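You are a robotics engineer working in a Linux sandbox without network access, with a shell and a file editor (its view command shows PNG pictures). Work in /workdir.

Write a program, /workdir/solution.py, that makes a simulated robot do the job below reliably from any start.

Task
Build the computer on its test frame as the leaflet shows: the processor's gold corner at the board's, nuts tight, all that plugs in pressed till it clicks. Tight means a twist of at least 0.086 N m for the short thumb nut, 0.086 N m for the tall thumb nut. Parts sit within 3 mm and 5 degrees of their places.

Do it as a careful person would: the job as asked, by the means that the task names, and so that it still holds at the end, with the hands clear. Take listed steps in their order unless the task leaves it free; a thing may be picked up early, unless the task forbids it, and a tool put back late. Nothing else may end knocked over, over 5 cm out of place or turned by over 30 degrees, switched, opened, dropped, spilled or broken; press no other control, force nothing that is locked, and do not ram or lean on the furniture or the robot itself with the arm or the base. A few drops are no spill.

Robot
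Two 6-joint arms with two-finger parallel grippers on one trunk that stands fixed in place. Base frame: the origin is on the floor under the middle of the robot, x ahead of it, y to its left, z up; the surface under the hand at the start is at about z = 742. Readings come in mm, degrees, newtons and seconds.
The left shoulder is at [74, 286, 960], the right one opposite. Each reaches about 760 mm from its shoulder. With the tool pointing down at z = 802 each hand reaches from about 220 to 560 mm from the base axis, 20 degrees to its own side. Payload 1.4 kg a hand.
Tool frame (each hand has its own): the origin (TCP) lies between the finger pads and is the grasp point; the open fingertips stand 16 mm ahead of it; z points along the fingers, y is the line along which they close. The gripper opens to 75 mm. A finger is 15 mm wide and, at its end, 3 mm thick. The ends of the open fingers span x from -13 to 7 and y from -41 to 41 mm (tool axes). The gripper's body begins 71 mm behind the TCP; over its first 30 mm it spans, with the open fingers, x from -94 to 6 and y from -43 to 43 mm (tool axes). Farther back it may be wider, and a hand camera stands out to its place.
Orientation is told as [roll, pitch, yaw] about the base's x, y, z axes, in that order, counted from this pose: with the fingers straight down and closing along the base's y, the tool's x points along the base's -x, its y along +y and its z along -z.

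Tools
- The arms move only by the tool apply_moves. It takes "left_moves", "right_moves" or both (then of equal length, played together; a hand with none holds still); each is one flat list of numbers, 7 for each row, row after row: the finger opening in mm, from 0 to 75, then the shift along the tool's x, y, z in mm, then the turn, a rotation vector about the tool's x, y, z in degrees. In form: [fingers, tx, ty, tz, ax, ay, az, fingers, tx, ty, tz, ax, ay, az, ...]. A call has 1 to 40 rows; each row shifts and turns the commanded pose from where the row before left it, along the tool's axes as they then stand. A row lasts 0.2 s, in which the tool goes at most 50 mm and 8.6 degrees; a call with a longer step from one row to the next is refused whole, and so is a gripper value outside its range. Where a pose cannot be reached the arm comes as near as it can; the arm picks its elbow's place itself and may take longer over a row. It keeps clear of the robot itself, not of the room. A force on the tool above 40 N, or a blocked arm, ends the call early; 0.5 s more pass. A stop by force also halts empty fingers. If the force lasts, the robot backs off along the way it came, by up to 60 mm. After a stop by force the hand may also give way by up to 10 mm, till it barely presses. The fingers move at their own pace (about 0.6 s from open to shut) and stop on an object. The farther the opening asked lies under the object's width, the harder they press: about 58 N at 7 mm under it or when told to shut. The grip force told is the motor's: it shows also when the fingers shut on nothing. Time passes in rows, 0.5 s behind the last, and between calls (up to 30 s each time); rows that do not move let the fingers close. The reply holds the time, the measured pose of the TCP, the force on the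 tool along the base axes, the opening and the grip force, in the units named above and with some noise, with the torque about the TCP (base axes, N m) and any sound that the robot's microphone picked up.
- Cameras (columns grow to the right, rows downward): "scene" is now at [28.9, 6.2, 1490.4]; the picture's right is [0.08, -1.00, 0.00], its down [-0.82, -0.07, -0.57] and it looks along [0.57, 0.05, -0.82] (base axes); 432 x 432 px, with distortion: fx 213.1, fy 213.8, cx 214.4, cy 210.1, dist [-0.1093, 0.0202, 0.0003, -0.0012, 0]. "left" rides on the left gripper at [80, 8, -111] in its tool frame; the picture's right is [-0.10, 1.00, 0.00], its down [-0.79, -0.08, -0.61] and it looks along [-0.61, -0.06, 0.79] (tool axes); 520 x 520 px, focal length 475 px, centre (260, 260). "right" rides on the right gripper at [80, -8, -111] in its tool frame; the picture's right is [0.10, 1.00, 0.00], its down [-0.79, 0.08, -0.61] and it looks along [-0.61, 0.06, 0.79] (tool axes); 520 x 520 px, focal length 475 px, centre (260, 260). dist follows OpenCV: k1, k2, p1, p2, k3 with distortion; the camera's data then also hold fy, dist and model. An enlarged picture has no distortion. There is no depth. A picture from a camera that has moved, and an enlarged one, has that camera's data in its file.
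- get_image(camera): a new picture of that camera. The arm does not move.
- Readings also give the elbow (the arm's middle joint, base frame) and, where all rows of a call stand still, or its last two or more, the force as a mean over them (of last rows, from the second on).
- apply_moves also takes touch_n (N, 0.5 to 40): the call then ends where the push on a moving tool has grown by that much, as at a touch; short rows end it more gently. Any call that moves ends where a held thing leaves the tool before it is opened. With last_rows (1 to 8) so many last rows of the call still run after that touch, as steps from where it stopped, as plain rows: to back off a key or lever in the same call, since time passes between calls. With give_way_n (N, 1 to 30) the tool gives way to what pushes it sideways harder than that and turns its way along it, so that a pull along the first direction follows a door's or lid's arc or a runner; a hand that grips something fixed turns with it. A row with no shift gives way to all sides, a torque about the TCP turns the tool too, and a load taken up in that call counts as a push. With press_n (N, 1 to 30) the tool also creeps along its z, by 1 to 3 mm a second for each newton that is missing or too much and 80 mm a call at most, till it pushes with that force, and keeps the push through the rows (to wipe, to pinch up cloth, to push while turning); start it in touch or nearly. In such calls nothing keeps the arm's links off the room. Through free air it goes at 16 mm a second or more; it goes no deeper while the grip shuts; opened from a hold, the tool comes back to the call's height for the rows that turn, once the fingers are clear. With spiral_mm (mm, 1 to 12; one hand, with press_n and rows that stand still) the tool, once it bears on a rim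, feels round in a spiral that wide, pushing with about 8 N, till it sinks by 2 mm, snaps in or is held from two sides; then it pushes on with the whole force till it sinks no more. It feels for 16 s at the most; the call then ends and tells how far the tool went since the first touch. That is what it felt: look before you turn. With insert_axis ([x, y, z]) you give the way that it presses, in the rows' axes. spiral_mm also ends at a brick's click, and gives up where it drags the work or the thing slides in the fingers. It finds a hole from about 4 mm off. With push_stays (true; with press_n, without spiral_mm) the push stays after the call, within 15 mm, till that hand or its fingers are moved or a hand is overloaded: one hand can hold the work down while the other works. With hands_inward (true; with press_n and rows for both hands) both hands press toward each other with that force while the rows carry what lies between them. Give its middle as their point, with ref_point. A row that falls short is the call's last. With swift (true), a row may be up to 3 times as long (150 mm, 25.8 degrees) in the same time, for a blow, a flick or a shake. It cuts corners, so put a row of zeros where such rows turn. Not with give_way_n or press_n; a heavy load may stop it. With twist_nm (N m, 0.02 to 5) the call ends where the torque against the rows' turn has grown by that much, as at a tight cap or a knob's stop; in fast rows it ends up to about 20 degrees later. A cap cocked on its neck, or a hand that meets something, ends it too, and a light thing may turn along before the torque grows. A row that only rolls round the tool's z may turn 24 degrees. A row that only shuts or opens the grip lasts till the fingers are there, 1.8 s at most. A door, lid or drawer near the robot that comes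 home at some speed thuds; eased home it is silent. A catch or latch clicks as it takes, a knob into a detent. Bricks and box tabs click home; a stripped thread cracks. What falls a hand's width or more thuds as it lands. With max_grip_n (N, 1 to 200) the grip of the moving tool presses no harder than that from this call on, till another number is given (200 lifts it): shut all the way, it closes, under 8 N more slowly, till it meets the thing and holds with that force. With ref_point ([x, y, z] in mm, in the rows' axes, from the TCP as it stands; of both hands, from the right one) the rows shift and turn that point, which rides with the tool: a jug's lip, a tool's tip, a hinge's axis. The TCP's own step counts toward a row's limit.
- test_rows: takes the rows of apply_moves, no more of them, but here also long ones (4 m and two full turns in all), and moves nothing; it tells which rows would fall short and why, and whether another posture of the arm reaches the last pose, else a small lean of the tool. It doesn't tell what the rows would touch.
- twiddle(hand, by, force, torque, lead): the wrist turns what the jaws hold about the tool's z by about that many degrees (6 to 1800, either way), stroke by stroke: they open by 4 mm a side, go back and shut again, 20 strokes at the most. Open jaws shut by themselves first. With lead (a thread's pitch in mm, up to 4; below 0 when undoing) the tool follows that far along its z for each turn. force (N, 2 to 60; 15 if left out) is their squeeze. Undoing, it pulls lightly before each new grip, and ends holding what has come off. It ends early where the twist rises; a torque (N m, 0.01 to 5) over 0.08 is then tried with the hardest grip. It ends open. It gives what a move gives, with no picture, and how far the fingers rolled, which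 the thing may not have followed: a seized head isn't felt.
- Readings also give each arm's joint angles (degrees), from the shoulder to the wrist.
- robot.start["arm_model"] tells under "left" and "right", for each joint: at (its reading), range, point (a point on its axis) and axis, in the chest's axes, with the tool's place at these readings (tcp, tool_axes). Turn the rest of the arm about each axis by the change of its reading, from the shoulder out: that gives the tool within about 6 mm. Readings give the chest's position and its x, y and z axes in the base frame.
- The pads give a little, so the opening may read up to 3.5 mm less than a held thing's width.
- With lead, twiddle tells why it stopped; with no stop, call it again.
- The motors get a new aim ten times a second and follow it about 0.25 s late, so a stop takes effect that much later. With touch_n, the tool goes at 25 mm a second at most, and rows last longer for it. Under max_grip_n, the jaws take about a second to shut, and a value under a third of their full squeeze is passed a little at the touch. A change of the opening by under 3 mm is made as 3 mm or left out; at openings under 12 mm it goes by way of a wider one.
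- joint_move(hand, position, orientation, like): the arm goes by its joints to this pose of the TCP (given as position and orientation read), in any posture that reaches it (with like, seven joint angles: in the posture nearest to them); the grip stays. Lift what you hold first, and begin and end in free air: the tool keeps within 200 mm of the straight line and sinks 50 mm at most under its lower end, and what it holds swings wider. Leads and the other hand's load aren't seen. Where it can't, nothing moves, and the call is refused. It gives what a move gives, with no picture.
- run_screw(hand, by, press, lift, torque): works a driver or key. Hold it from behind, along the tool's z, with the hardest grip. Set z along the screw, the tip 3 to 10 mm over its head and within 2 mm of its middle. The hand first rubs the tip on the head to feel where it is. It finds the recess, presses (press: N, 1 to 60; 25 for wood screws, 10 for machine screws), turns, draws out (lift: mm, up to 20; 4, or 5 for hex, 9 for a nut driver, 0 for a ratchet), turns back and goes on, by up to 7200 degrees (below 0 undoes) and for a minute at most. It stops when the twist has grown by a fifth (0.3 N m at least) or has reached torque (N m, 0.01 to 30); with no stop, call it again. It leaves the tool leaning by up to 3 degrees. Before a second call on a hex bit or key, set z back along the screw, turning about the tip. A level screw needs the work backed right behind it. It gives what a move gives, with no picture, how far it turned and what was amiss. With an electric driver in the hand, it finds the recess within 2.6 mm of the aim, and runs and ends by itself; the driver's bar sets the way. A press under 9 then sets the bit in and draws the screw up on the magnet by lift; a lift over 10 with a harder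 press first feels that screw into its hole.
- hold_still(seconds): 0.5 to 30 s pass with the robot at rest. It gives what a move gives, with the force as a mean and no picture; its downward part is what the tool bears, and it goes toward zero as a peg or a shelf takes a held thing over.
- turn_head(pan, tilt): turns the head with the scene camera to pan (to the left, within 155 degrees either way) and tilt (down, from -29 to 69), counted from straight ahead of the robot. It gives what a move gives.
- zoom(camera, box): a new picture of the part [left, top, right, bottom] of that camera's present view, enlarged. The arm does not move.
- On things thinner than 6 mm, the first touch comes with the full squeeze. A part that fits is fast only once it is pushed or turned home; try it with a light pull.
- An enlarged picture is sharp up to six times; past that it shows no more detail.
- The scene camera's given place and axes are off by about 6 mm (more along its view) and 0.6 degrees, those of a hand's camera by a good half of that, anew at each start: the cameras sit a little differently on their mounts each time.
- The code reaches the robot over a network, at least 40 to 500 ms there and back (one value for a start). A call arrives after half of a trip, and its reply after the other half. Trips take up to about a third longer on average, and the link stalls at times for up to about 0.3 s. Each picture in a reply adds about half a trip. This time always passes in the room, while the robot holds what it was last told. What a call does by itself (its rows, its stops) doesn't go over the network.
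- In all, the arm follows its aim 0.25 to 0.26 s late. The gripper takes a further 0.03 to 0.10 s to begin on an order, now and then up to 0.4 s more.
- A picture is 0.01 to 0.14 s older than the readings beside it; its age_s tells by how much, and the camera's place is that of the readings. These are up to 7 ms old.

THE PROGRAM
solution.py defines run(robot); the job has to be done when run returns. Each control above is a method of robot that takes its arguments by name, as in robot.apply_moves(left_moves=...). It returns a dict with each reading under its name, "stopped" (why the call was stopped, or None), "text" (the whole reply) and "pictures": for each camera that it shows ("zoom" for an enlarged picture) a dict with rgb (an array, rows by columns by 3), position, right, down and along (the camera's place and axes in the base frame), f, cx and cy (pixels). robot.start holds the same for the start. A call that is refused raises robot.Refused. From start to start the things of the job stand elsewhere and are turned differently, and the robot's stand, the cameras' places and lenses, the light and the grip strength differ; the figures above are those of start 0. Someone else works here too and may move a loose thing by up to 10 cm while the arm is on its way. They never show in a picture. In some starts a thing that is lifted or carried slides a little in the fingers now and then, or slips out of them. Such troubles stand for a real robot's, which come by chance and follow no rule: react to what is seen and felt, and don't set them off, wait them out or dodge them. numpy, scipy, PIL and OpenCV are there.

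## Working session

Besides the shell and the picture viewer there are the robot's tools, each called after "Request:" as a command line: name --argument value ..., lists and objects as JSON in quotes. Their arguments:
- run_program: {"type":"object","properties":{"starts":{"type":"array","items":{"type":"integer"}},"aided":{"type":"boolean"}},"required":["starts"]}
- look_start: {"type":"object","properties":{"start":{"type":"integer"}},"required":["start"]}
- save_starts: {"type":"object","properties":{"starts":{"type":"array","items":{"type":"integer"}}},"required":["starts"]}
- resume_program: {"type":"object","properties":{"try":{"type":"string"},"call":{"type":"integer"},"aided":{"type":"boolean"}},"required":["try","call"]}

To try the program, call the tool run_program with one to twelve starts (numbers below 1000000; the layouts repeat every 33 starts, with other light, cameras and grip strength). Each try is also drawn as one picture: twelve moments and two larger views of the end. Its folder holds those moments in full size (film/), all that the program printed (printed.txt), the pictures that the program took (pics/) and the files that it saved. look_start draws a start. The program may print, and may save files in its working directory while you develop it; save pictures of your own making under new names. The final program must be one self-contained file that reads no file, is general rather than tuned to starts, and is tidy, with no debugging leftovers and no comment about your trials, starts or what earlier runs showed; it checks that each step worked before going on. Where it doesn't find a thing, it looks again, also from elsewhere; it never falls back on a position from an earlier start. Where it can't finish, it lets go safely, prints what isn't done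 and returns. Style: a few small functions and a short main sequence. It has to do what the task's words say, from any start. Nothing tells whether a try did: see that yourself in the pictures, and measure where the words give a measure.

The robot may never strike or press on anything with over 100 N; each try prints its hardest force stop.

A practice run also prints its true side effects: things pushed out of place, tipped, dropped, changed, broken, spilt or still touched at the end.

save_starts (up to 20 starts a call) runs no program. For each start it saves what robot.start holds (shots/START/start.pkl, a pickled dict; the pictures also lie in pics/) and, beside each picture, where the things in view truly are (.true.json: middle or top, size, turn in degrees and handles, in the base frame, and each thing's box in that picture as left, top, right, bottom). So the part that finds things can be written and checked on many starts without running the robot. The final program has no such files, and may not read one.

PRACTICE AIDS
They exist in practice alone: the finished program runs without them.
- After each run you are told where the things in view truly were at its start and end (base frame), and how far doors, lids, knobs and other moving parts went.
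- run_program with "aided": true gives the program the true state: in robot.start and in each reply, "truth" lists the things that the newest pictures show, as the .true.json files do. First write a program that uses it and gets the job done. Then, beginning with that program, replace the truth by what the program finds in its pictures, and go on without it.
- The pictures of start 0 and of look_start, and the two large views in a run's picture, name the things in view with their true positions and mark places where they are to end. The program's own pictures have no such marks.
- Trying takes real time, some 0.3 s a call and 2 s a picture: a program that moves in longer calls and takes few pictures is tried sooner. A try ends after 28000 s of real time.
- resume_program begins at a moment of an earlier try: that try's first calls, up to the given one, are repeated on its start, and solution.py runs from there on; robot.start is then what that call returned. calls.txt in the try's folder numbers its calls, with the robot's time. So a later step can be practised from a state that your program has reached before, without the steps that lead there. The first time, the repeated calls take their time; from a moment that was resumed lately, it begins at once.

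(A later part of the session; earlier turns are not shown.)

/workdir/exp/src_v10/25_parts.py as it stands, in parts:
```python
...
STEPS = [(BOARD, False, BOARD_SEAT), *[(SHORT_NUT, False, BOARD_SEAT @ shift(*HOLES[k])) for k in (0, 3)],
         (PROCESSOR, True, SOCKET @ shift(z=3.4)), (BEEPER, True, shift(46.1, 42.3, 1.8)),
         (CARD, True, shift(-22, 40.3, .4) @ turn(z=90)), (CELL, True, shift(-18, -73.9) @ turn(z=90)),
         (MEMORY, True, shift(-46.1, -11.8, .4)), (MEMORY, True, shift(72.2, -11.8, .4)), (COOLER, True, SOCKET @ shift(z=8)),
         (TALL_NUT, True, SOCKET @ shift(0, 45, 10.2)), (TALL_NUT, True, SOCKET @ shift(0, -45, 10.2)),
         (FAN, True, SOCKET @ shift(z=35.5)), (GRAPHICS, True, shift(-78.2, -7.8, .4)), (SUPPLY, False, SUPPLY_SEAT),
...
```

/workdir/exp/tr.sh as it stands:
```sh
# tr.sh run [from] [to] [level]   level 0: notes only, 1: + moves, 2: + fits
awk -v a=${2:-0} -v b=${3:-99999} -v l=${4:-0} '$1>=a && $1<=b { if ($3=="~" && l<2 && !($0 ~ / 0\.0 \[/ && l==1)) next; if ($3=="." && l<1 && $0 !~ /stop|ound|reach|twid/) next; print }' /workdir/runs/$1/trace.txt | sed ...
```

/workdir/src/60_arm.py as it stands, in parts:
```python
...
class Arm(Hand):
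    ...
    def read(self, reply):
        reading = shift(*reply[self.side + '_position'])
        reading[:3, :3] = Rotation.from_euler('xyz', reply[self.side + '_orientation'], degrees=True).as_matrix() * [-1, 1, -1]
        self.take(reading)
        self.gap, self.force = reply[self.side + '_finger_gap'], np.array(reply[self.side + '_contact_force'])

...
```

View /tmp/m.png

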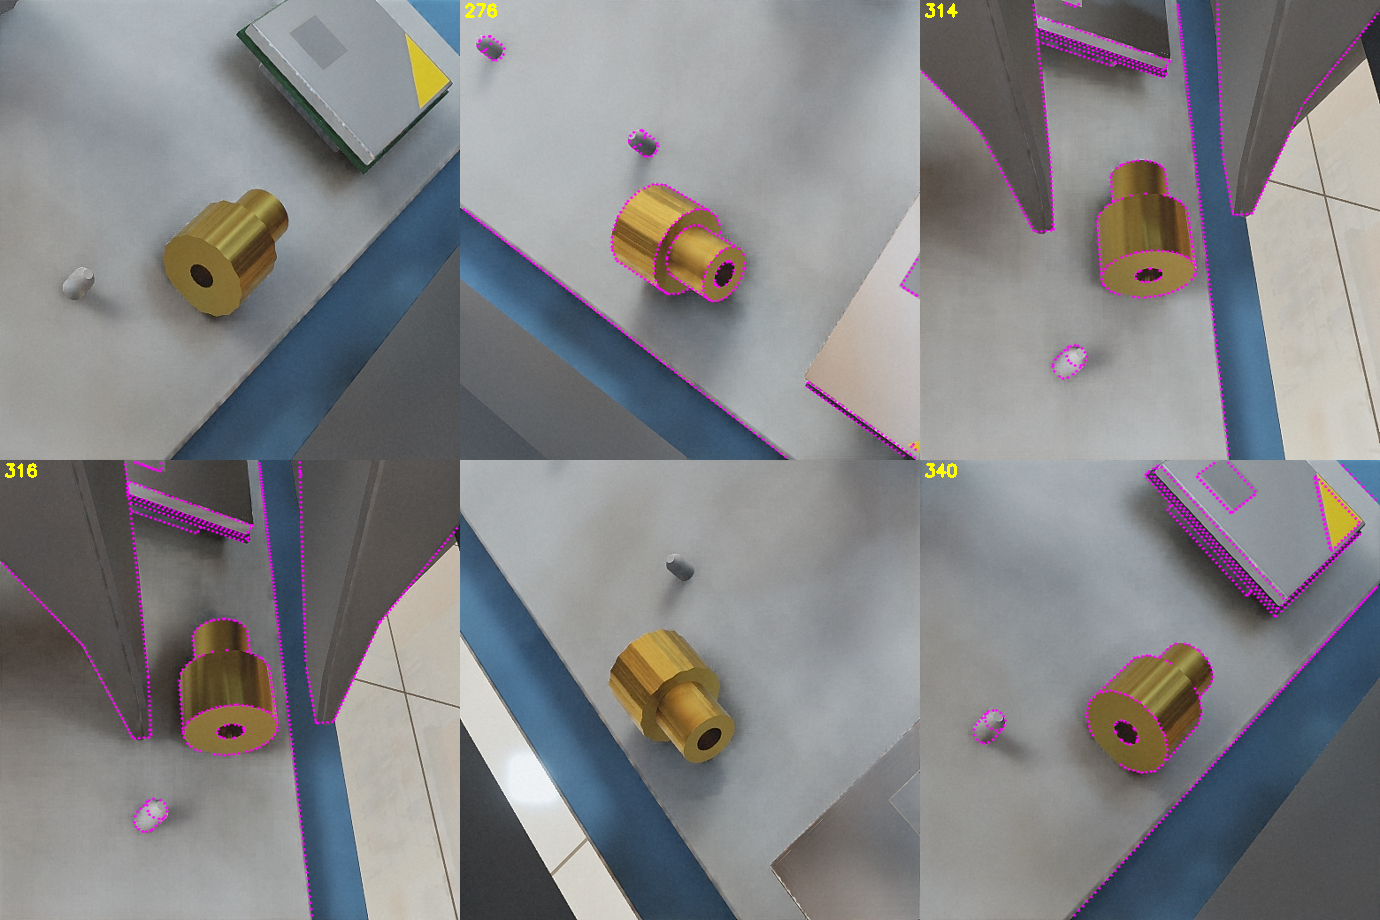

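```bash
cd /workdir; python exp/sum.py 032_start36 032_start39 032_start40 032_start44 032_start38 032_start41 032_start43; W=170 bash exp/tr.sh 032_start36 545 760 0 | grep -v watcher | head -120
```

```text
032_start36 start the cooler fan is not as it wa@38 | 0:main@115 l MISS@128 l.. | 1:sn@182 lr MISS@200 ll. | 2:sn@327 lr. | 3:proc@444 l. | 4:beep@473 lr...<snap> | 5:wire@530 l.<snap> | 6:coin@560 l......... NOGO@637 l......... NOGO@747 l.....<snap> | 7:memo@821 r.<snap> | 8:memo@853 r.<snap> | 9:finn@884 r. | 10:tn@918 lr.. | 11:tn@1030 r. | 12:cool@1125 r...<snap> | 13:grap@1166 r.<snap> | 14:powe@1197 r. | 15:soli@1234 r.<snap> | 16:soli@1264 r.<snap> | 17:boot@1295 l...<snap> | 18:aeri@1340 r.<snap> | 19:aeri@1372 r.<snap> | 20:chec@1402 | 20:end@1407 

032_start39 start | 0:main@56 l. | 1:sn@86 lr.. SLIP@188 | 2:sn@244 lr.... | 3:proc@363 r. | 4:beep@394 lr......... NOGO@514 r.<snap> | 5:wire@535 l.<snap> | 6:coin@563 l...<snap> | 7:memo@607 r.<snap> | 8:memo@638 r.<snap> | 9:finn@670 r. | 10:tn@704 l. | 11:tn@793 lr. | 12:cool@898 r.<snap> | 13:grap@934 r.<snap> | 14:powe@964 r. | 15:soli@1003 r.<snap> | 16:soli@1031 r..<snap> | 17:boot@1065 r.<snap> | 18:aeri@1095 r.<snap> | 19:aeri@1126 r..<snap> | 20:chec@1157 | 20:end@1162 

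032_start40 start | 0:main@60 l. | 1:sn@87 rl. | 2:sn@217 ll. | 3:proc@335 l. | 4:beep@364 lr..<snap> | 5:wire@418 l.<snap> | 6:coin@447 l.<snap> | 7:memo@476 r.<snap> | 8:memo@505 r MISS@515 r.<snap> | 9:finn@567 r... | 10:tn@608 lr. | 11:tn@719 l.. | 12:cool@815 r.<snap> | 13:grap@849 r.<snap> | 14:powe@881 r. | 15:soli@918 r.<snap> | 16:soli@951 r.<snap> | 17:boot@980 l.<snap> | 18:aeri@1012 r.<snap> | 19:aeri@1040 r.<snap> | 20:chec@1071 | 20:end@1077 

032_start44 start | 0:main@89 l the fingers do not get down be@98 l. | 1:sn@147 l. | 2:sn@255 lr. | 3:proc@362 l. | 4:beep@391 lr.<snap> | 5:wire@441 l.<snap> | 6:coin@472 l...<snap>. | 7:memo@536 r.<snap> | 8:memo@568 r.<snap> | 9:finn@601 r. | 10:tn@635 lr. | 11:tn@751 lr... | 12:cool@869 r..<snap> | 13:grap@907 r.<snap> | 14:powe@940 r. | 15:soli@979 r.....<snap> | 16:soli@1024 r..<snap> | 17:boot@1058 l.<snap> | 18:aeri@1092 rrl.<snap> | 19:aeri@1168 r.<snap> | 20:chec@1202 | 20:end@1207 

032_start38 start | 0:main@80 l. | 1:sn@110 rl.. | 2:sn@224 lr.. | 3:proc@333 l.. | 4:beep@364 rl.<snap> | 5:wire@414 l..<snap> | 6:coin@448 l..<snap> | 7:memo@479 r.<snap> | 8:memo@511 r.<snap> | 9:finn@541 r. | 10:tn@575 lr.. | 11:tn@688 l. | 12:cool@793 r..<snap> | 13:grap@833 r.<snap> | 14:powe@863 r. | 15:soli@899 r...<snap> | 16:soli@936 r.<snap> | 17:boot@966 l.<snap> | 18:aeri@995 r.<snap> | 19:aeri@1027 r.<snap> | 20:chec@1062 | 20:end@1067 

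032_start41 start | 0:main@55 l.. | 1:sn@86 l. | 2:sn@175 lr. | 3:proc@283 l... | 4:beep@317 lr....<snap> | 5:wire@382 l.<snap> | 6:coin@411 l..<snap> | 7:memo@453 r.<snap> | 8:memo@484 r.<snap> | 9:finn@514 r. | 10:tn@550 lr. | 11:tn@663 l.. | 12:cool@755 r....<snap> | 13:grap@809 r.<snap> | 14:powe@841 r. | 15:soli@879 r.<snap> | 16:soli@908 r.<snap> | 17:boot@935 llr.<snap> | 18:aeri@1009 r.<snap> | 19:aeri@1040 r.<snap> | 20:chec@1070 | 20:end@1075 

032_start43 start | 0:main@87 l. | 1:sn@117 l... | 2:sn@215 l.. | 3:proc@309 l.. | 4:beep@338 ll..<snap> | 5:wire@398 l.<snap> | 6:coin@427 l.......<snap> | 7:memo@507 l..<snap> | 8:memo@552 r the memory module is not as it@556 r....<snap> | 9:finn@623 l the finned cooler has slipped @641 l. | 10:tn@693 l. | 11:tn@782 lr.. | 12:cool@893 l..<snap> | 13:grap@937 rl.<snap> | 14:powe@985 r. | 15:soli@1025 r.<snap> | 16:soli@1057 r.<snap> | 17:boot@1088 l.<snap> | 18:aeri@1118 rrl.<snap> | 19:aeri@1191 r.<snap> | 20:chec@1223 | 20:end@1228 

547 t1313 off [-3 3.6 25.9 -0.1 0.5 0]
550 t1318 off [-2.5 0.8 10.3 0 0 -0.1]
552 t1323 pecked [0.3 0.7 5.3 0.3 -0.3 -0] [0 0]
554 t1323 off [0.5 -0.5 6.1 -0.2 -1 -1.1]
555 t1327 pressed 6 [0.5 -0.6 -2.1] [-2.4 2.2 6.1]
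556 t1329 pressed 11 [0.5 -0.3 -3] [4.9 -3.3 10.2]
557 t1331 pressed 16 [0.4 -0.1 -6.7] [1.5 -2.5 15.9]
557 t1331 off [0.6 -0.1 -0.6 -0.1 -1.2 -1.1]
560 t1336 STEP 6 coin cell
560 t1336 STATE 6
560 t1336 way [('left', (3.2), array([0 , 0 , 29.3]), 0)] 1.07 [308.4 -14.5 764.2]
568 t1354 grasp off [0.4 -0.2 -0.5 0 -0.2 0.1]
577 t1376 off [0.7 4.9 25.6 -0.1 0.4 0]
580 t1380 off [-1.1 0.4 10.4 0.3 0.2 0.1]
581 t1384 pecked [2.6 0.4 5.6 0.2 -0.5 -0.3] [0 0]
583 t1384 off [1.5 0.1 5.7 0.4 -0.2 -0.3]
584 t1388 pecked [1.4 1.3 5.4 0.1 -0.5 -0.2] [-0.4 -0]
586 t1388 off [1.3 0.3 5.6 0.4 -0.5 -0.3]
587 t1392 pecked [2.3 0.9 5.3 0.4 -0.8 0.1] [-1.3 0.1]
589 t1392 off [1.4 0.2 5.4 0.4 -0.8 -0.1]
592 t1395 off [-0.6 0.2 8.8 0.4 -0.5 -0.2]
593 t1399 pecked [-3.4 -0.5 3.1 -0.2 0.1 0.2] [-1.9 -0.5]
595 t1399 off [-4.6 -0.4 3.6 0 0.2 0]
599 t1404 off [-2 1.7 13.4 0 -0.2 0.1]
601 t1410 pecked [-0.2 -0.7 -0.3 -0.2 0.3 -0.3] [0.3 0.2]
603 t1410 off [-1.4 -0.3 -0.4 -0.2 0.5 -0.3]
604 t1413 pressed 6 [0.4 -1 -0.4] [-4.9 8.4 6]
605 t1415 pressed 11 [1.3 -0.6 -1] [-1.5 -0.1 10.1]
606 t1417 pressed 16 [0.4 -0.9 -1.6] [-0.8 1.5 14.3]
607 t1419 pressed 21 [0.1 -0.9 -2.1] [2.1 -2.7 20.6]
608 t1420 pressed 26 [-1 -1.2 -2.3] [0.8 0 25]
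609 t1422 pressed 31 [-2.1 0.6 -3.8] [-0.2 0 27]
612 t1424 off [-0.9 -0.3 0.4 -0.3 1 -0.3]
613 t1428 pecked [-0.4 0.8 0.5 -0.1 0.1 0] [0 0.1]
615 t1428 off [-2 -0.6 0.4 -0.2 6.2 -1.2]
616 t1432 pressed 6 [0.7 -1.2 -0.2] [-0.3 1.9 5.2]
617 t1434 pressed 11 [0.6 -0.9 -0.7] [-4.1 4.2 9.7]
618 t1435 pressed 16 [0.5 -0.9 -1.1] [2.8 -3.7 15]
619 t1437 pressed 21 [-0.5 -1.1 -1.3] [1.1 -1.2 19.4]
620 t1439 pressed 26 [-1.7 -1.6 -2.2] [2.3 -3 22.9]
621 t1441 pressed 31 [-2.3 0.8 -3.4] [-0.9 0.7 28.1]
624 t1442 off [-1.6 -0.7 0.5 -0.4 4.7 -1.4]
627 t1446 off [-1.1 -0.6 10.4 0.2 -0.6 -0]
629 t1451 pecked [2.8 -1 5.4 -0.2 -0.1 -0.1] [1.4 0]
631 t1451 off [1.4 -0.6 6 -0.2 0 -0.3]
632 t1456 pecked [1.6 1.2 5.9 -0.1 0 0] [0.5 1.2]
634 t1456 off [1.7 0 5.8 0 0.1 -0]
635 t1460 pecked [2.9 0.4 5.5 -0.2 -0.6 -0.2] [-0.7 0.3]
637 t1460 off [1.7 -0.4 5.8 -0.2 -1.8 -0.2]
637 t1460 TROUBLE the coin cell did not go into its seat
639 t1465 way [('left', (2.9), array([-0.2, -1.5, 28.9]), 5)] 0.36 [309.1 -14 764.2]
646 t1481 off [-2.3 0 26.5 0.5 0.2 0.6]
649 t1486 off [-2.2 -1.8 10.6 -0.2 0.3 0]
651 t1491 pecked [-0.8 1 0 0.2 0.3 -0] [0 0]
653 t1491 off [-0.9 -0.4 0.3 0.1 0.3 -0.4]
654 t1495 pressed 6 [0.4 -1.6 -0.2] [2.8 -3 5.7]
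655 t1497 pressed 11 [0 -1.5 -0.7] [1.2 -1.8 10.3]
656 t1499 pressed 16 [-0.5 -1.4 -1.2] [-0.2 1.3 15.4]
657 t1500 pressed 21 [-1 -1.6 -1.8] [2 -2.3 19.1]
658 t1502 pressed 26 [-1 0.4 -2.9] [1.5 -1.5 23.6]
659 t1504 pressed 31 [-2.3 1 -3.6] [0.2 -0.5 27.8]
662 t1506 off [-0.9 -0.3 0.3 -0.2 0.4 -0.6]
663 t1511 pecked [-0.9 1 0.3 -0.2 0.2 0.2] [0.1 0.3]
665 t1511 off [-0.7 -0.4 0.3 0 -1.3 0.1]
666 t1515 pressed 6 [-0.1 -1.5 -0.1] [2.6 -4 7]
667 t1516 pressed 11 [-0.4 -1.4 -0.6] [1.4 -1.7 11.7]
668 t1518 pressed 16 [-0.7 -1.5 -1.4] [0 1.3 14.1]
669 t1520 pressed 21 [-0.9 -1.4 -1.8] [2.4 -2.2 20.1]
670 t1522 pressed 26 [-1.8 1 -3.1] [1.7 -2.2 23.6]
671 t1524 pressed 31 [-3.1 1.1 -4.3] [0.1 1.2 28.6]
674 t1525 off [-0.6 -0.5 0.4 -0.1 -1.5 0.1]
675 t1530 pecked [0.6 -0.3 0.6 0 0.1 -0.2] [0.6 0.1]
677 t1530 off [-0.6 -0.5 0.4 0.1 -1 -0.2]
678 t1534 pressed 6 [0 -1.2 -0.4] [-0.8 1.5 5.7]
679 t1536 pressed 11 [-0.2 -1.3 -1.1] [-0.2 0.5 10.8]
680 t1538 pressed 16 [-0.6 -1.5 -1.4] [1.1 -1.3 15.4]
681 t1539 pressed 21 [-0.8 -1.2 -1.9] [1.3 -0.4 20.1]
682 t1541 pressed 26 [-0.9 -0.9 -2.4] [-1.1 2.1 23]
683 t1543 pressed 31 [-3 0.7 -4] [-0.1 -0.2 28.3]
686 t1545 off [-0.7 -0.5 0.3 0.1 -0.6 -0.4]
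689 t1548 off [1.3 -0.6 11.1 0.3 0.4 0.2]
690 t1553 pecked [1.5 0.2 6.9 -0.2 -0.1 -0.1] [1 0.8]
692 t1553 off [0.7 -1.4 7.1 -0.1 0.2 -0.1]
693 t1557 pecked [0.2 0 0.5 -0.6 -0.1 -0.1] [0.2 1.1]
695 t1557 off [-0.9 -0.4 0.3 -0.6 0.1 -0.3]
696 t1561 pressed 6 [0.3 -1.2 -0.5] [-1.2 1 6.6]
697 t1563 pressed 11 [-0.1 -1.6 -0.9] [0.9 -0.8 10.4]
698 t1565 pressed 16 [-0.2 -1 -1.5] [-4 4.5 15]
699 t1567 pressed 21 [-0.9 -1.4 -1.5] [1 -0.4 19.1]
700 t1568 pressed 26 [-1 -1.3 -2.2] [0.3 -0.9 25]
701 t1570 pressed 31 [-2.4 0.9 -3.8] [-0.3 0.1 27.4]
704 t1572 off [-0.8 -0.5 0.2 -0.7 -0.9 -0.6]
705 t1577 pecked [0.5 0 0.1 -0.6 0.1 -0.3] [1.2 1.2]
707 t1577 off [-0.7 0 0.1 -0.5 -0.7 -0.2]
708 t1581 pressed 6 [0.5 -1.2 -0.4] [1.6 -3 5.2]
709 t1582 pressed 11 [0.1 -1.2 -0.9] [0 2.3 9.4]
710 t1584 pressed 16 [-0.1 -1.2 -1.3] [0.4 -0.8 13.9]
711 t1586 pressed 21 [-0.6 -1.6 -1.9] [-0.2 -0.3 19.3]
712 t1588 pressed 26 [-0.3 -0.9 -2.3] [-1.2 0.1 23.3]
713 t1590 pressed 31 [-1.7 1 -3.9] [0.7 -1.6 28.6]
716 t1591 off [-0.8 -0.1 0.2 -0.7 -1.4 -0.6]
719 t1595 off [-0.1 2.6 12 0.1 -1.6 0.2]
721 t1601 pecked [0.1 0.6 0.3 -0.4 0.4 0.1] [1.1 1.9]
723 t1601 off [-0.6 -0.5 0.3 -0.5 0.6 -0]
724 t1605 pressed 6 [0.6 -1.5 -0.7] [-1 1.9 4.7]
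725 t1607 pressed 11 [0.4 -1.6 -1.2] [-0.2 0.5 8.9]
726 t1608 pressed 16 [0.1 -1.7 -1.8] [0.1 0.5 14]
727 t1610 pressed 21 [-0.1 -1.6 -2.3] [1.9 -2.1 18.7]
728 t1612 pressed 26 [0 -1.3 -2.7] [-1.2 1.2 23]
729 t1614 pressed 31 [-1.9 0.3 -3.9] [1.3 -1.9 27.8]
732 t1616 off [-0.7 -0.5 0.2 -0.8 0.8 -0.2]
733 t1620 pecked [0.8 0 0.4 -0.2 0.5 -0] [1.3 1.2]
735 t1620 off [-0.8 -0.2 0.2 -0.4 0.2 0]
736 t1624 pressed 6 [0.5 -1.4 -0.5] [-0.6 0.6 5.5]
737 t1626 pressed 11 [0.2 -1.5 -1.2] [-0.9 0 9.5]
738 t1628 pressed 16 [0.7 -1 -1.5] [2.4 -3.9 14]
739 t1630 pressed 21 [-0.3 -1.5 -2.1] [-1 2.4 19.1]
740 t1631 pressed 26 [-0.4 -1 -2.7] [-1.5 1.6 23.6]
741 t1633 pressed 31 [-1.8 0 -4.1] [-0.1 -0.6 29]
744 t1635 off [-1.4 -0.3 0.1 -0.6 3.4 0]
```

```bash
cd /workdir; W=170 bash exp/tr.sh 032_start36 745 822 0 | grep -v watcher | cut -c1-90; cat exp/pk.py; python exp/pk.py 032_start36 6 | cut -c1-150; python exp/show.py 032_start36 4 345 602n 603n 611n 612n 652n 653n 731n 732n; grep -n "CELL" src/25_parts.py
```

```text
745 t1640 pecked [3.3 1.8 5.2 -0.3 0 0] [2.5 2]
747 t1640 off [2.1 0 5.9 -0.2 2.9 0.2]
747 t1640 TROUBLE the coin cell did not go into its seat
750 t1646 way [('left', (2.9), array([-0.4, -1.3, 28.7]), 1)] 12.42 [309.1 -14 764.2]
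757 t1668 off [-2.6 -1.3 26.2 -0.1 -0.8 0.1]
760 t1673 off [-2.7 0.2 10.6 -0.3 0.1 0.1]
762 t1679 pecked [-0.1 -0.2 -0.2 0 0.1 -0] [0 0]
764 t1679 off [-1 -0.4 0.1 0 0.4 -0.2]
765 t1683 pressed 6 [0.5 -1.1 -0.3] [-1.3 2.3 4.7]
766 t1684 pressed 11 [0.7 -0.9 -0.9] [0.3 -1.2 9.8]
767 t1686 pressed 16 [0.2 -1.1 -1.4] [1 -2.5 14]
768 t1688 pressed 21 [0.2 -0.5 -2] [-2.9 3.9 18.3]
769 t1690 pressed 26 [0.1 -0.3 -2.4] [-2 2.2 23.2]
770 t1692 pressed 31 [-2.2 0.7 -3.6] [1.6 -3.1 27.4]
773 t1694 off [-1.1 -0.4 0.2 -0.1 1.4 -0.5]
774 t1698 pecked [0.4 0.2 0.5 -0.1 0.1 0.2] [0.7 -0]
776 t1698 off [-0.5 -0.4 0.3 0.1 -1.6 0.1]
777 t1702 pressed 6 [0.4 -0.9 -0.1] [0.4 -0.3 5.9]
778 t1703 pressed 11 [-0.1 -1.3 -0.6] [0.7 -0.2 9.7]
779 t1705 pressed 16 [-0.4 -1.2 -1.1] [0.8 -2.8 14.4]
780 t1707 pressed 21 [-0.9 -1.2 -1.7] [-0.3 1.1 19.6]
781 t1709 pressed 26 [-1 -1 -2.2] [-0.9 0.2 24.4]
782 t1710 pressed 31 [-3 0.9 -3.8] [0.4 -1.9 28.2]
785 t1712 off [-0.2 -0.4 0.3 0.1 -3.7 0.1]
786 t1717 pecked [0.3 -0.2 -0.1 0.1 0.1 -0.1] [0.8 0.6]
788 t1717 off [-1 -0.4 0.1 0.1 0.6 -0.1]
789 t1721 pressed 6 [0.7 -1.3 -0.5] [-0.3 1.4 5.6]
790 t1723 pressed 11 [0.4 -1.4 -0.6] [0.5 0.3 8.9]
791 t1724 pressed 16 [-0.5 -1.7 -1] [2 -2.5 14.7]
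792 t1726 pressed 21 [-0.8 -1.5 -1.8] [0.6 1.3 18.3]
793 t1728 pressed 26 [-0.7 -0.9 -2.4] [2.2 -1.9 23.2]
794 t1730 pressed 31 [-2.2 0.4 -3.7] [0.6 0.6 26.5]
797 t1732 off [-1.1 -0.4 0.2 0.2 1.4 -0.1]
800 t1735 off [0.3 -0.8 11 0.4 -0.3 0.1]
801 t1740 pecked [0.8 0 0.7 0 -0.1 0] [1 0.4]
803 t1740 off [-0.4 -0.5 0.6 0.1 0.1 -0.2]
804 t1744 pressed 6 [0 -2 -0.7] [5.6 -6.2 5.8]
805 t1746 pressed 11 [-0.4 -1.8 -1.3] [0.1 -0.4 9.9]
806 t1747 pressed 16 [-0.7 -1.8 -1.8] [2.9 -3.6 15.4]
807 t1749 pressed 21 [0.1 -0.9 -2.5] [-1.9 1.5 19.7]
808 t1751 pressed 26 [-1.5 -1.5 -2.9] [0.2 0.4 23.6]
809 t1753 pressed 31 [-2.9 -0.1 -4.3] [1.9 -1.9 27.1]
812 t1754 off [-1 -0.5 0.2 0.1 2.1 -0.4]
813 t1759 pecked [1.3 0.5 4.6 -0.1 0 -0] [2 0.7]
815 t1759 off [0.1 -0.1 4.6 0.4 4.1 -0]
816 t1763 pressed 6 [-0.4 -1.4 -0.6] [-2.8 4 5.9]
817 t1765 pressed 11 [-0.6 -1.5 -2] [0.9 -1.9 11.8]
818 t1767 pressed 16 [-0.8 -1.1 -5.6] [1.4 -1 14.6]
818 t1767 off [1.1 -0.9 -1 0.4 3.9 -0]
821 t1772 STEP 7 memory module
821 t1772 STATE 7
821 t1772 way [('right', (6), array([0 , -1.5, 36.2]), 5)] 1.33 [368.7 18.5 764.6]
# pk.py run [steps..]: for each insert, estimated offsets (before peck / after) and true offsets from the seat
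exec(open('/workdir/exp/v.py').read())
import re
run=sys.argv[1]; S=seen(run); T=S['truth']; want=[int(a) for a in sys.argv[2:]]
def tpose(name,call):
    ts=[(abs(c-call),t) for c,t in T[name]]; t=min(ts,key=lambda x:x[0])[1]; return t
step=None; out=[]
for l in open(f'/workdir/runs/{run}/trace.txt'):
    w=l.split()
    if len(w)<3: continue
    if w[2]=='STEP':
        step=min(int(w[3]),19); kind,onb,seat=STEPS[step]
        if not want or step in want: out.append(f'\n{step} {kind.name[:8]}:')
    if step is None or want and step not in want: continue
    if w[2] in('off','seated'):
        c=int(w[0]); v=np.array(re.search(r'\[(.*?)\]',l).group(1).split(),float)
        nm={'coin cell':'clock cell'}.get(kind.name,kind.name); ts=[t for cc,t in T.get(nm,[]) if c-2<=cc<=c]
        if onb or step in(1,2):
            b=tpose('main board',c); P=shift(*b['centre'])@turn(z=b['yaw'])@shift(*-BOARD.middle); G=P@(seat if onb else inv(BOARD_SEAT)@seat)
        else:
            b=tpose('main board',c+400 if step==0 else c); P=shift(*b['centre'])@turn(z=b['yaw'])@shift(*-BOARD.middle)@inv(BOARD_SEAT); G=P@seat
        e=min(((np.array(t['centre'])-apply(G,kind.middle))@P[:3,:3] for t in ts),key=norm,default=None)
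        f=lambda v:','.join('%.1f'%x for x in v[:3])
        out.append(f"{'S' if w[2]=='seated' else ''}{c}({f(v)}|{f(e) if e is not None else ''})")
    if w[2]=='pecked': out.append('*')
    if 'snap' in l: out.append('SNAP')
print(' '.join(out))

6 coin cel: 577(0.7,4.9,25.6|) 580(-1.1,0.4,10.4|) * 583(1.5,0.1,5.7|) * 586(1.3,0.3,5.6|) * 589(1.4,0.2,5.4|) 592(-0.6,0.2,8.8|) * 595(-4.6,-0.4,3.6|
46:CELL = Kind('coin cell', placed(shift(z=10) @ turn(y=90), rod(0, 0, 20, -1.6, 1.6, GREY, sides=20)),
74:              (CARD, shift(-10, -178) @ turn(z=90)), (CELL, shift(-70, -178) @ turn(z=90))]
82:         (CARD, True, shift(-22, 40.3, .4) @ turn(z=90)), (CELL, True, shift(-18, -73.9) @ turn(z=90)),
```

View /tmp/m.png

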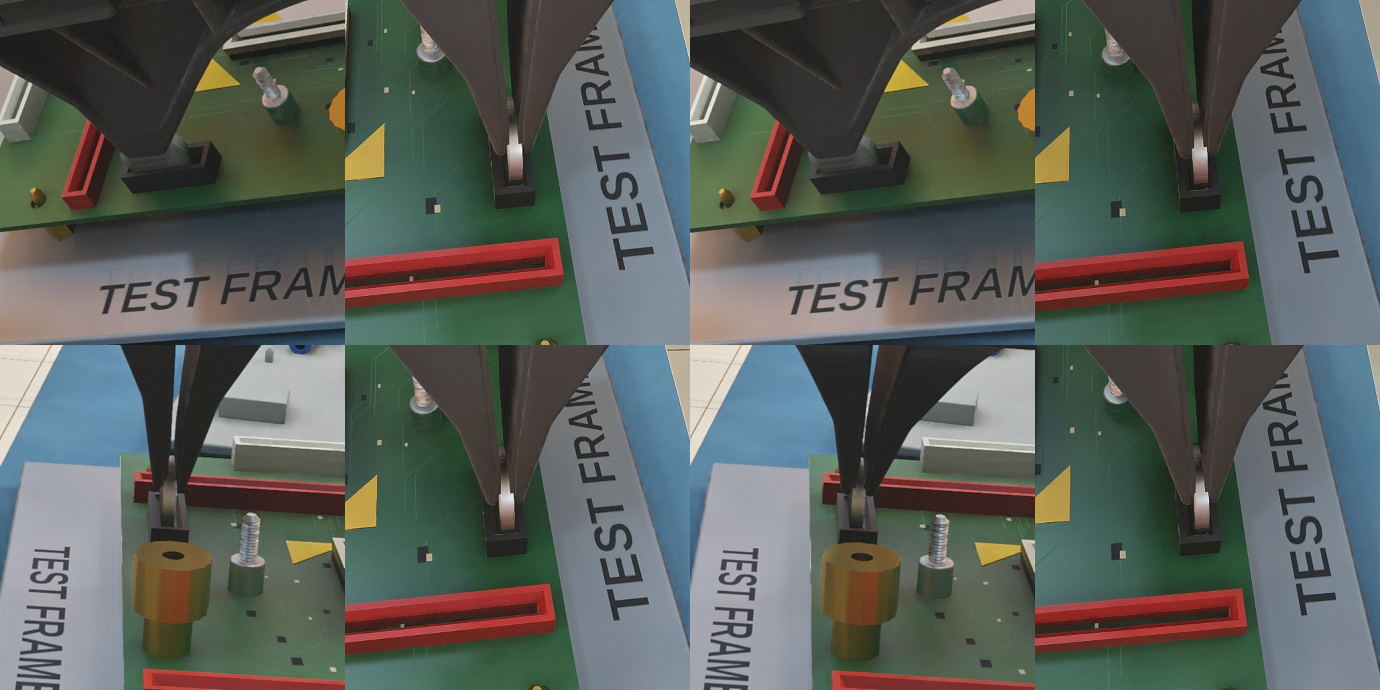

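```bash
cd /workdir; sed -n 1,87p src/25_parts.py; cat > exp/pecks.py <<'E'
# pecks.py : per kind, what followed each peck (offset seen after the peck, pressed?, snap?)
import glob,re,sys,collections,numpy as np
exec(''.join(open(f).read() for f in sorted(glob.glob('/workdir/src/[0-9]*.py'))))
out=collections.defaultdict(list)
for f in sorted(glob.glob('/workdir/runs/0[23]*/trace.txt')):
    run=f.split('/')[3]
    if run<'027': continue
    step=None; cur=None; wait=False
    for l in open(f):
        w=l.split()
        if len(w)<3: continue
        if w[2]=='STEP': step=min(int(w[3]),19); cur=None
        elif w[2]=='pecked': wait=True
        elif w[2]=='off' and wait:
            v=np.array(re.search(r'\[(.*?)\]',l).group(1).split(),float); cur=dict(run=run,call=int(w[0]),v=v,press=0,snap=False,after=None); out[STEPS[step][0].name].append(cur); wait=False
        elif w[2]=='off' and cur and cur['press'] and cur['after'] is None: cur['after']=np.array(re.search(r'\[(.*?)\]',l).group(1).split(),float)
        elif w[2]=='pressed' and cur: cur['press']=int(w[3])
        if 'snap' in l and cur and not wait: cur['snap']=True
kinds={k.name:k for k,_,_ in STEPS}
if len(sys.argv)<2:
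    for n,L in out.items(): print(n,len(L),'pressed',sum(c['press']>0 for c in L),'snap',sum(c['snap'] for c in L),'entry',kinds[n].entry)
for n in sys.argv[1:]:
    L=next(L for m,L in out.items() if n in m); 
    for tag,sel in (('snap',[c for c in L if c['snap']]),('pressed, no snap',[c for c in L if c['press'] and not c['snap']]),('not pressed',[c for c in L if not c['press'] and not c['snap']])):
        print(tag,len(sel),' '.join('%s:%.1f,%.1f,%.1f'%(c['run'][9:],*c['v'][:3])+('>%.1f'%c['after'][2] if tag[0]=='p' and c['after'] is not None else '') for c in sorted(sel,key=lambda c:c['v'][2])))
E
python exp/pecks.py; python exp/pecks.py cell beeper
```

```text
class Kind:
    """A kind of part, with its origin under its middle.

    folds: how many turns about its z leave it as it is. pinches: where it can be taken, as (point, closing axis, width).
    rests: the poses in which it can lie on a level top. entry: how far above its seat it first touches.
    clicks: whether it plugs in. twins: the turns after which only its colours tell that it has been turned. weight: in N."""

    def __init__(self, name, solids, folds, pinches, rests, entry, clicks=True, twins=(), weight=0.):
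        self.name, self.solids, self.pinches, self.entry = name, solids, pinches, entry
        self.clicks, self.twins, self.weight = clicks, twins, weight
        self.turns = np.array([turn(z=a) for a in np.arange(folds) * 360 / folds])
        self.points = np.concatenate([solid.points for solid in solids])
        self.dots, self.sole = dots(solids, 6), self.points[self.points[:, 2] < self.points[:, 2].min() + .3]
        corners = self.points[ConvexHull(self.points).vertices]
        self.feet = np.r_[corners[::len(corners) // 24 + 1], self.dots[::len(self.dots) // 30 + 1]]
        self.middle, self.size = (self.points.min(0) + self.points.max(0)) / 2, norm(np.ptp(self.points, axis=0))
        self.ups = np.concatenate([(rest @ self.turns)[:, 2, :3] for rest in [UP, *rests]])
        self.rests = [shift(*-apply(rest, self.middle)[:2], -apply(rest, self.points)[:, 2].min()) @ rest for rest in rests]

    def within(self, points):
        low, high = points.min(0), points.max(0)
        near = [solid for solid in self.solids if (solid.box[0] < high).all() and (solid.box[-1] > low).all()]
        return distance_to(near or self.solids[:1], points) < 0


def nut(name, height, lean, entry, colour):
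    solids = rod(0, 0, 10, 0, height - 11, colour) + rod(0, 0, 16, height - 11, height, colour) + rod(0, 0, 4.6, -.1, height + .1, BLACK)
    pinches = [((0, 0, height - 5), Y, 16)] + [((0, 0, z), Y, 10) for z in (.5, 11, 20) if z < height - 11]
    pinches += [((0, 0, height / 2), Z, height)]
    return Kind(name, solids, 24, pinches, [UP, turn(y=90 - lean), OVER], entry, False)


UP, OVER, FLAT, FLIPPED = turn(), turn(y=180), turn(y=90), turn(y=-90)
BOARD = Kind('main board', BOARD_SHAPE, 1, [((8, 72.4, 22), Y, 24), ((12, -11.7, 3.2), Y, 44.7), ((12, 3.4, 3.2), X, 44.7)],
             [UP], 6.6, False, weight=3.7)
NUTS = SHORT_NUT, TALL_NUT = nut('short thumb nut', 20, 0, 7.1, BRASS), nut('tall thumb nut', 42, 5, 6.4, BLUE)
PROCESSOR = Kind('processor', box(0, 0, 37.6, 37.6, 0, 1, GREEN) + box(0, 0, 36, 36, 1, 4, GREY) + box(7, 7, 10.2, 10.2, 4, 4.1, (115, 115, 118))
                 + plate([(-17, -17), (-17, -2.8), (-2.8, -17)], 4, 4.1, YELLOW),
                 1, [((0, 0, z), axis, 37) for z in (1.6, 2.4) for axis in (X, Y)], [UP, OVER], 2.4, False, [turn(z=a) for a in (90, 180, 270)])
BEEPER = Kind('beeper', rod(0, 0, 12, 0, 15.9, BLACK) + rod(0, 0, 9.35, 15.9, 16.1, (115, 115, 115)), 24,
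              [((0, 0, z), Y, 12) for z in (10, 1, -1.5)] + [((0, 0, 8), Z, 16)], [UP, FLAT, OVER], 5.2, twins=[shift(z=16) @ OVER])
CARD = Kind('wireless card', box(0, 0, 1.7, 22, 0, 7, BRASS) + box(0, 0, 1.7, 22, 7, 30, BLUE) + box(0, 0, 3.3, 18.2, 11.3, 25.6, GREY),
            2, [((0, 0, 21), X, 3.3), ((0, 0, 21), Y, 22)], [FLAT], 6.5)
CELL = Kind('coin cell', placed(shift(z=10) @ turn(y=90), rod(0, 0, 20, -1.6, 1.6, GREY, sides=20)),
            2, [((0, 0, 14), X, 3.2), ((0, 0, 10), Y, 20)], [FLAT], 6.5)
MEMORY = Kind('memory module', box(0, 0, 1.3, 132.6, 0, 6.7, BRASS) + box(0, 0, 6, 132.6, 6.7, 32.9, RED) + box(0, 0, 6, 120.2, 32.9, 36.6, WHITE),
              2, [((0, y, z), X, 6) for y, z in ((0, 19), (0, 27.5), (-45, 27.5), (45, 27.5))] + [((0, y, 18.5), Z, 37) for y in (-40, 40)], [FLAT], 5.6)
COOLER = Kind('finned cooler', box(0, 0, 15.8, 105.7, 0, 2.2, COPPER) + box(0, 0, 58, 58, 3, 27.7, STEEL)
              + sum((rod(0, 45 * s, 5.5, 0, 2.3, DARK) + rod(25 * s, 25 * s, 3, 27.7, 34.5, GREY, sides=8) for s in (-1, 1)), []),
              2, [((*off * np.cross(axis, Z)[:2], 17), axis, 58) for axis in (X, Y) for off in (0, -18, 18)], [UP], 8.5, False)
FAN = Kind('cooler fan', box(0, 0, 60, 60, 0, 15, BLACK) + rod(0, 0, 54, -.05, 15.05, (150, 80, 35), sides=20) + rod(0, 0, 25, 1, 15.1, ORANGE)
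           + sum((rod(x, y, 5, -.1, 15.1, SHADE, sides=8) for x in (-25.2, 25.2) for y in (-25.2, 25.2)), []),
           4, [((0, y, 8), X, 60) for y in (0, -20, 20)], [UP, OVER], 6.8)
GRAPHICS = Kind('graphics card', box(0, 0, 1.8, 130, 8, 69, NAVY) + block(-13.6, -.9, -60, 60, 10, 66.6, DARK)
                + box(0, 0, 1.7, 84, 0, 8, BRASS) + box(-7.35, 0, 4.2, 99, 66.6, 66.7, (100, 180, 235)),
                1, [((-6.35, y, z), X, 14.5) for y in (0, -40, 40) for z in (38, 56)] + [((-6.35, y, 38.5), Z, 60) for y in (-53, 53)]
                + [((-7, y, 38.3), Z, 56.6) for y in (-30, 0, 30)], [FLAT, FLIPPED], 7.5, weight=1.5)
SUPPLY = Kind('power supply', box(0, 0, 40, 149.4, 0, 81, DARK),
              2, [((0, y, z), X, 40) for y in (0, -45, 45) for z in (46, 66)], [UP], 14.3, False, weight=5.8)
DRIVE = Kind('solid state drive', box(0, 0, 6.6, 69.7, 0, 100, BLACK) + box(0, 0, 6.8, 56.5, 40, 54.4, GREY) + box(0, 0, 6.8, 56.5, 54.4, 92.3, TEAL),
             2, [((0, 0, z), X, 7) for z in (86, 65, 50)] + [((0, 0, 60), Y, 70)], [FLAT], 25.4)
AERIAL = Kind('aerial', rod(0, 0, 12, 0, 21, BLACK) + rod(0, 0, 12, 21, 106.5, BLACK, 7.7) + rod(0, 0, 7.7, 106.5, 108, BLACK, 4.5),
              24, [((0, 0, z), Y, 13 - z / 20) for z in (95, 70, 35)], [turn(y=91)], 6.3)
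STICK = Kind('boot stick', box(0, 0, 4.5, 12, 0, 13, STEEL) + box(0, 0, 8, 17.3, 13, 50, YELLOW),
             2, [((0, 0, z), axis, width) for z in (41, 22) for axis, width in ((X, 8), (Y, 17.3))], [FLAT], 12)
POSTS = [(*apply(BOARD_SEAT, (x, y, 0))[:2], 6) for x, y in HOLES] + [(x, 100.1, 6) for x in (-144, 144)]
TEST_FRAME = Kind('test frame', FRAME, 1, [(post, axis, 8.5 + 2 * (post[1] > 100)) for post in POSTS for axis in (X, Y)]
                  + [((78.1, y, 16), X, 14.1) for y in (-50, 60)], [UP], 0, False)

# Where the parts stand on the trays.
LEFT_HOMES = [(BOARD, shift(z=15.7)), (PROCESSOR, shift(55, -230, 8) @ turn(z=90)), (STICK, shift(55, -122) @ turn(z=90)),
              (CARD, shift(-10, -178) @ turn(z=90)), (CELL, shift(-70, -178) @ turn(z=90))]
RIGHT_HOMES = [(MEMORY, shift()), (MEMORY, shift(42)), (GRAPHICS, shift(96.6)), (DRIVE, shift(0, 145)), (DRIVE, shift(45, 145)),
               (AERIAL, shift(105, 160)), (AERIAL, shift(160, 160))]
STRAYS = [SUPPLY, FAN, COOLER, TALL_NUT, TALL_NUT, SHORT_NUT, SHORT_NUT, BEEPER]

# The leaflet's steps: each part, whether it goes on the board or on the frame, and its seat there.
STEPS = [(BOARD, False, BOARD_SEAT), *[(SHORT_NUT, False, BOARD_SEAT @ shift(*HOLES[k])) for k in (0, 3)],
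         (PROCESSOR, True, SOCKET @ shift(z=3.4)), (BEEPER, True, shift(46.1, 42.3, 1.8)),
         (CARD, True, shift(-22, 40.3, .4) @ turn(z=90)), (CELL, True, shift(-18, -73.9) @ turn(z=90)),
         (MEMORY, True, shift(-46.1, -11.8, .4)), (MEMORY, True, shift(72.2, -11.8, .4)), (COOLER, True, SOCKET @ shift(z=8)),
         (TALL_NUT, True, SOCKET @ shift(0, 45, 10.2)), (TALL_NUT, True, SOCKET @ shift(0, -45, 10.2)),
         (FAN, True, SOCKET @ shift(z=35.5)), (GRAPHICS, True, shift(-78.2, -7.8, .4)), (SUPPLY, False, SUPPLY_SEAT),
         (DRIVE, False, shift(78.1, 47.1)), (DRIVE, False, shift(78.1, -37.1)), (STICK, False, shift(102.1, -97.3) @ turn(z=90)),
         (AERIAL, False, shift(-144, 100.1, 12.1)), (AERIAL, False, shift(144, 100.1, 12.1))]Traceback (most recent call last):
  File "/workdir/exp/pecks.py", line 15, in <module>
    v=np.array(re.search(r'\[(.*?)\]',l).group(1).split(),float); cur=dict(run=run,call=int(w[0]),v=v,press=0,snap=False,after=None); out[STEPS[step][0].name].append(cur); wait=False
                                                                                                                                          ~~~~~^^^^^^
TypeError: list indices must be integers or slices, not NoneType
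Traceback (most recent call last):
  File "/workdir/exp/pecks.py", line 15, in <module>
    v=np.array(re.search(r'\[(.*?)\]',l).group(1).split(),float); cur=dict(run=run,call=int(w[0]),v=v,press=0,snap=False,after=None); out[STEPS[step][0].name].append(cur); wait=False
                                                                                                                                          ~~~~~^^^^^^
TypeError: list indices must be integers or slices, not NoneType
```

```bash
cd /workdir; sed -i "s/elif w\[2\]=='pecked': wait=True/elif w[2]=='pecked': wait=step is not None/" exp/pecks.py; python exp/pecks.py; python exp/pecks.py cell beeper
```

```text
main board 37 pressed 1 snap 0 entry 6.6
short thumb nut 87 pressed 0 snap 0 entry 7.1
processor 33 pressed 3 snap 0 entry 2.4
beeper 96 pressed 36 snap 21 entry 5.2
wireless card 27 pressed 23 snap 23 entry 6.5
coin cell 106 pressed 55 snap 23 entry 6.5
memory module 55 pressed 48 snap 46 entry 5.6
finned cooler 27 pressed 1 snap 0 entry 8.5
tall thumb nut 73 pressed 0 snap 0 entry 6.4
cooler fan 36 pressed 25 snap 23 entry 6.8
graphics card 45 pressed 42 snap 23 entry 7.5
power supply 27 pressed 19 snap 0 entry 14.3
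solid state drive 65 pressed 46 snap 46 entry 25.4
boot stick 32 pressed 26 snap 23 entry 12
aerial 107 pressed 53 snap 45 entry 6.3
snap 23 2:1.9,0.4,-0.4 18:-1.9,-0.3,-0.2 44:2.2,-0.2,-0.1 16:2.3,0.2,1.1 43:0.2,-0.6,1.1 14:2.4,0.0,1.2 17:1.2,0.2,2.1 41:0.4,-0.1,3.5 6:-1.3,0.1,3.9 16:-1.5,0.7,4.0 40:-1.5,0.1,4.1 9:-1.2,0.1,4.2 15:2.0,-0.0,4.3 39:-0.2,0.0,4.5 36:0.1,-0.1,4.6 12:1.8,-0.0,4.7 13:1.5,0.1,4.8 15:1.8,0.0,4.8 38:-1.4,-0.0,4.8 35:-2.5,0.1,4.9 4:0.9,0.2,5.1 8:1.1,-0.2,5.2 8:-1.6,0.2,5.6
pressed, no snap 33 14:0.7,-0.1,-0.5>-0.2 16:1.7,0.3,-0.4>-0.5 36:-1.4,-0.3,-0.4>0.4 41:-1.8,0.4,-0.4>-0.2 35:1.2,0.4,-0.3>-0.3 12:-1.6,0.2,-0.2>0.0 16:2.6,-0.1,-0.2>-0.1 35:1.8,-0.3,-0.2>-0.2 44:1.7,-0.2,-0.1>-0.1 12:-1.3,-0.1,0.0>0.1 44:1.5,-0.1,-0.0>1.1 36:-0.7,-0.0,0.1>0.2 36:-1.0,-0.4,0.1>0.2 36:-1.0,-0.4,0.1>0.2 4:-2.1,-0.2,0.2>-0.4 36:-0.8,-0.2,0.2>0.1 16:2.0,0.0,0.3>-0.0 36:-0.9,-0.4,0.3>0.3 36:-0.7,-0.4,0.3>0.4 36:-0.9,-0.4,0.3>0.2 36:-0.6,-0.5,0.3>0.2 36:-0.5,-0.4,0.3>0.3 12:-2.0,0.3,0.4>-0.1 36:-2.0,-0.6,0.4>0.5 36:-0.6,-0.5,0.4>0.3 36:-0.4,-0.5,0.6>0.2 16:2.0,0.7,0.8>0.2 17:-2.4,-0.3,1.0>-0.3 43:-1.4,-0.6,1.3>-0.4 43:-0.6,-0.6,2.4>0.1 43:-0.5,-0.5,2.8>-0.5 6:-1.8,0.0,4.0>3.5 39:-0.7,0.1,4.0>3.5
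not pressed 50 18:0.3,-0.7,0.6 8:0.1,-0.4,0.7 2:-0.6,0.9,1.0 44:-0.8,-1.1,2.7 14:4.1,1.2,3.5 36:-4.6,-0.4,3.6 17:-4.8,-0.4,3.8 14:-2.7,-0.1,5.0 8:1.4,-0.2,5.0 8:-1.4,-0.0,5.0 14:-1.8,-0.2,5.1 8:1.9,-0.0,5.1 12:1.9,-0.0,5.2 15:1.6,-0.0,5.2 8:1.4,-0.0,5.3 8:1.4,-0.0,5.3 17:1.7,0.1,5.3 17:1.7,0.1,5.3 4:1.7,-0.1,5.3 4:1.4,0.3,5.3 43:1.6,0.2,5.3 17:1.8,0.0,5.4 17:1.7,0.1,5.4 4:1.5,0.1,5.4 36:1.4,0.2,5.4 43:1.5,0.1,5.4 8:-1.4,0.2,5.6 36:1.3,0.3,5.6 8:1.5,-0.0,5.7 17:1.6,0.1,5.7 36:1.5,0.1,5.7 38:-1.5,-0.0,5.7 8:1.4,-0.1,5.8 36:1.7,-0.0,5.8 36:1.7,-0.4,5.8 36:2.1,0.0,5.9 36:1.4,-0.6,6.0 8:-3.2,-1.6,6.4 4:-3.4,-1.8,6.5 14:1.2,-1.3,6.6 8:-4.1,-2.1,6.6 16:-0.9,2.6,6.6 4:-4.9,-2.0,6.6 8:-2.4,2.1,6.7 35:-0.3,-1.6,6.9 39:-0.7,-2.2,6.9 43:0.2,-2.4,7.0 36:0.7,-1.4,7.1 16:-2.8,-1.4,7.2 16:1.7,-1.7,7.3
snap 21 15:-0.0,-0.6,0.6 16:0.4,0.1,0.8 39:0.0,-0.5,0.8 44:0.4,-0.2,0.8 2:-0.5,-0.1,1.0 15:-0.4,0.1,1.0 16:0.3,0.3,1.0 38:0.0,-0.5,1.0 40:0.3,-0.3,1.0 43:-0.5,0.0,1.0 14:0.4,0.4,1.1 18:0.0,-0.3,1.1 12:0.1,-0.3,1.1 41:0.1,-0.3,1.1 9:0.3,-0.4,1.2 13:-0.3,0.3,1.3 35:-0.1,0.4,1.3 36:-0.0,-0.3,1.3 8:-0.4,-0.1,1.4 17:0.3,-1.6,1.5 4:-1.8,-0.2,5.7
pressed, no snap 16 6:0.6,0.1,5.6>5.7 6:0.2,0.3,5.6>5.8 6:-0.2,-0.2,5.6>5.5 6:-0.8,0.5,5.7>5.8 35:1.2,0.0,5.7>5.8 39:0.1,-1.2,5.7>5.7 8:-0.3,0.2,5.8>6.1 8:0.8,1.0,5.9>6.0 2:-1.0,-0.8,6.0>6.0 2:-0.6,0.9,6.0>6.1 8:0.5,-0.0,6.0>6.1 8:-0.6,0.0,6.0>6.1 2:-0.8,-0.1,6.1>6.2 8:0.6,0.7,6.1>6.1 8:-0.4,0.5,6.1>6.1 2:0.8,-0.5,6.2>6.2
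not pressed 59 4:1.3,0.7,-0.2 2:1.4,0.0,5.4 6:-1.3,-2.1,5.4 6:2.2,-1.1,5.4 6:1.0,1.0,5.5 6:-0.7,1.4,5.5 39:0.6,1.3,5.5 39:1.6,0.5,5.5 39:2.1,-0.5,5.5 2:1.7,0.4,5.6 6:0.9,1.4,5.6 6:0.5,1.5,5.6 6:-0.6,2.0,5.6 6:-0.2,1.3,5.6 6:-1.4,2.7,5.6 6:1.0,-0.9,5.6 39:0.2,1.9,5.6 39:1.7,-0.2,5.6 18:1.4,-0.0,5.7 2:1.7,0.0,5.7 6:0.2,-1.3,5.7 35:2.0,1.7,5.7 39:-1.4,-1.3,5.7 39:-2.2,-0.6,5.7 39:-1.6,0.1,5.7 35:-2.4,2.6,5.8 35:0.7,-2.7,5.8 40:-3.3,0.2,5.8 43:1.4,-1.9,5.8 35:1.2,-1.5,5.9 35:1.4,-1.4,5.9 35:-3.3,1.7,5.9 35:-1.9,-0.5,5.9 41:1.7,1.5,5.9 41:-1.3,1.0,5.9 2:0.4,-2.1,6.0 8:0.5,1.6,6.0 13:1.1,0.6,6.0 13:-0.7,1.1,6.0 36:-1.5,1.8,6.0 36:0.6,1.5,6.0 41:2.1,1.2,6.0 2:-1.8,-0.1,6.1 2:0.2,1.6,6.1 2:2.2,2.1,6.1 2:1.5,-1.2,6.1 2:-1.1,-2.6,6.1 2:-1.1,1.0,6.1 2:2.3,0.9,6.1 8:-1.8,-1.2,6.1 2:-1.3,-0.1,6.2 2:-0.0,-2.6,6.2 2:1.5,2.1,6.2 2:-1.6,-1.7,6.2 2:-0.7,-0.9,6.2 6:0.2,-1.8,6.2 6:-1.2,-0.5,6.2 8:0.3,1.7,6.2 6:0.1,-1.7,6.3
```

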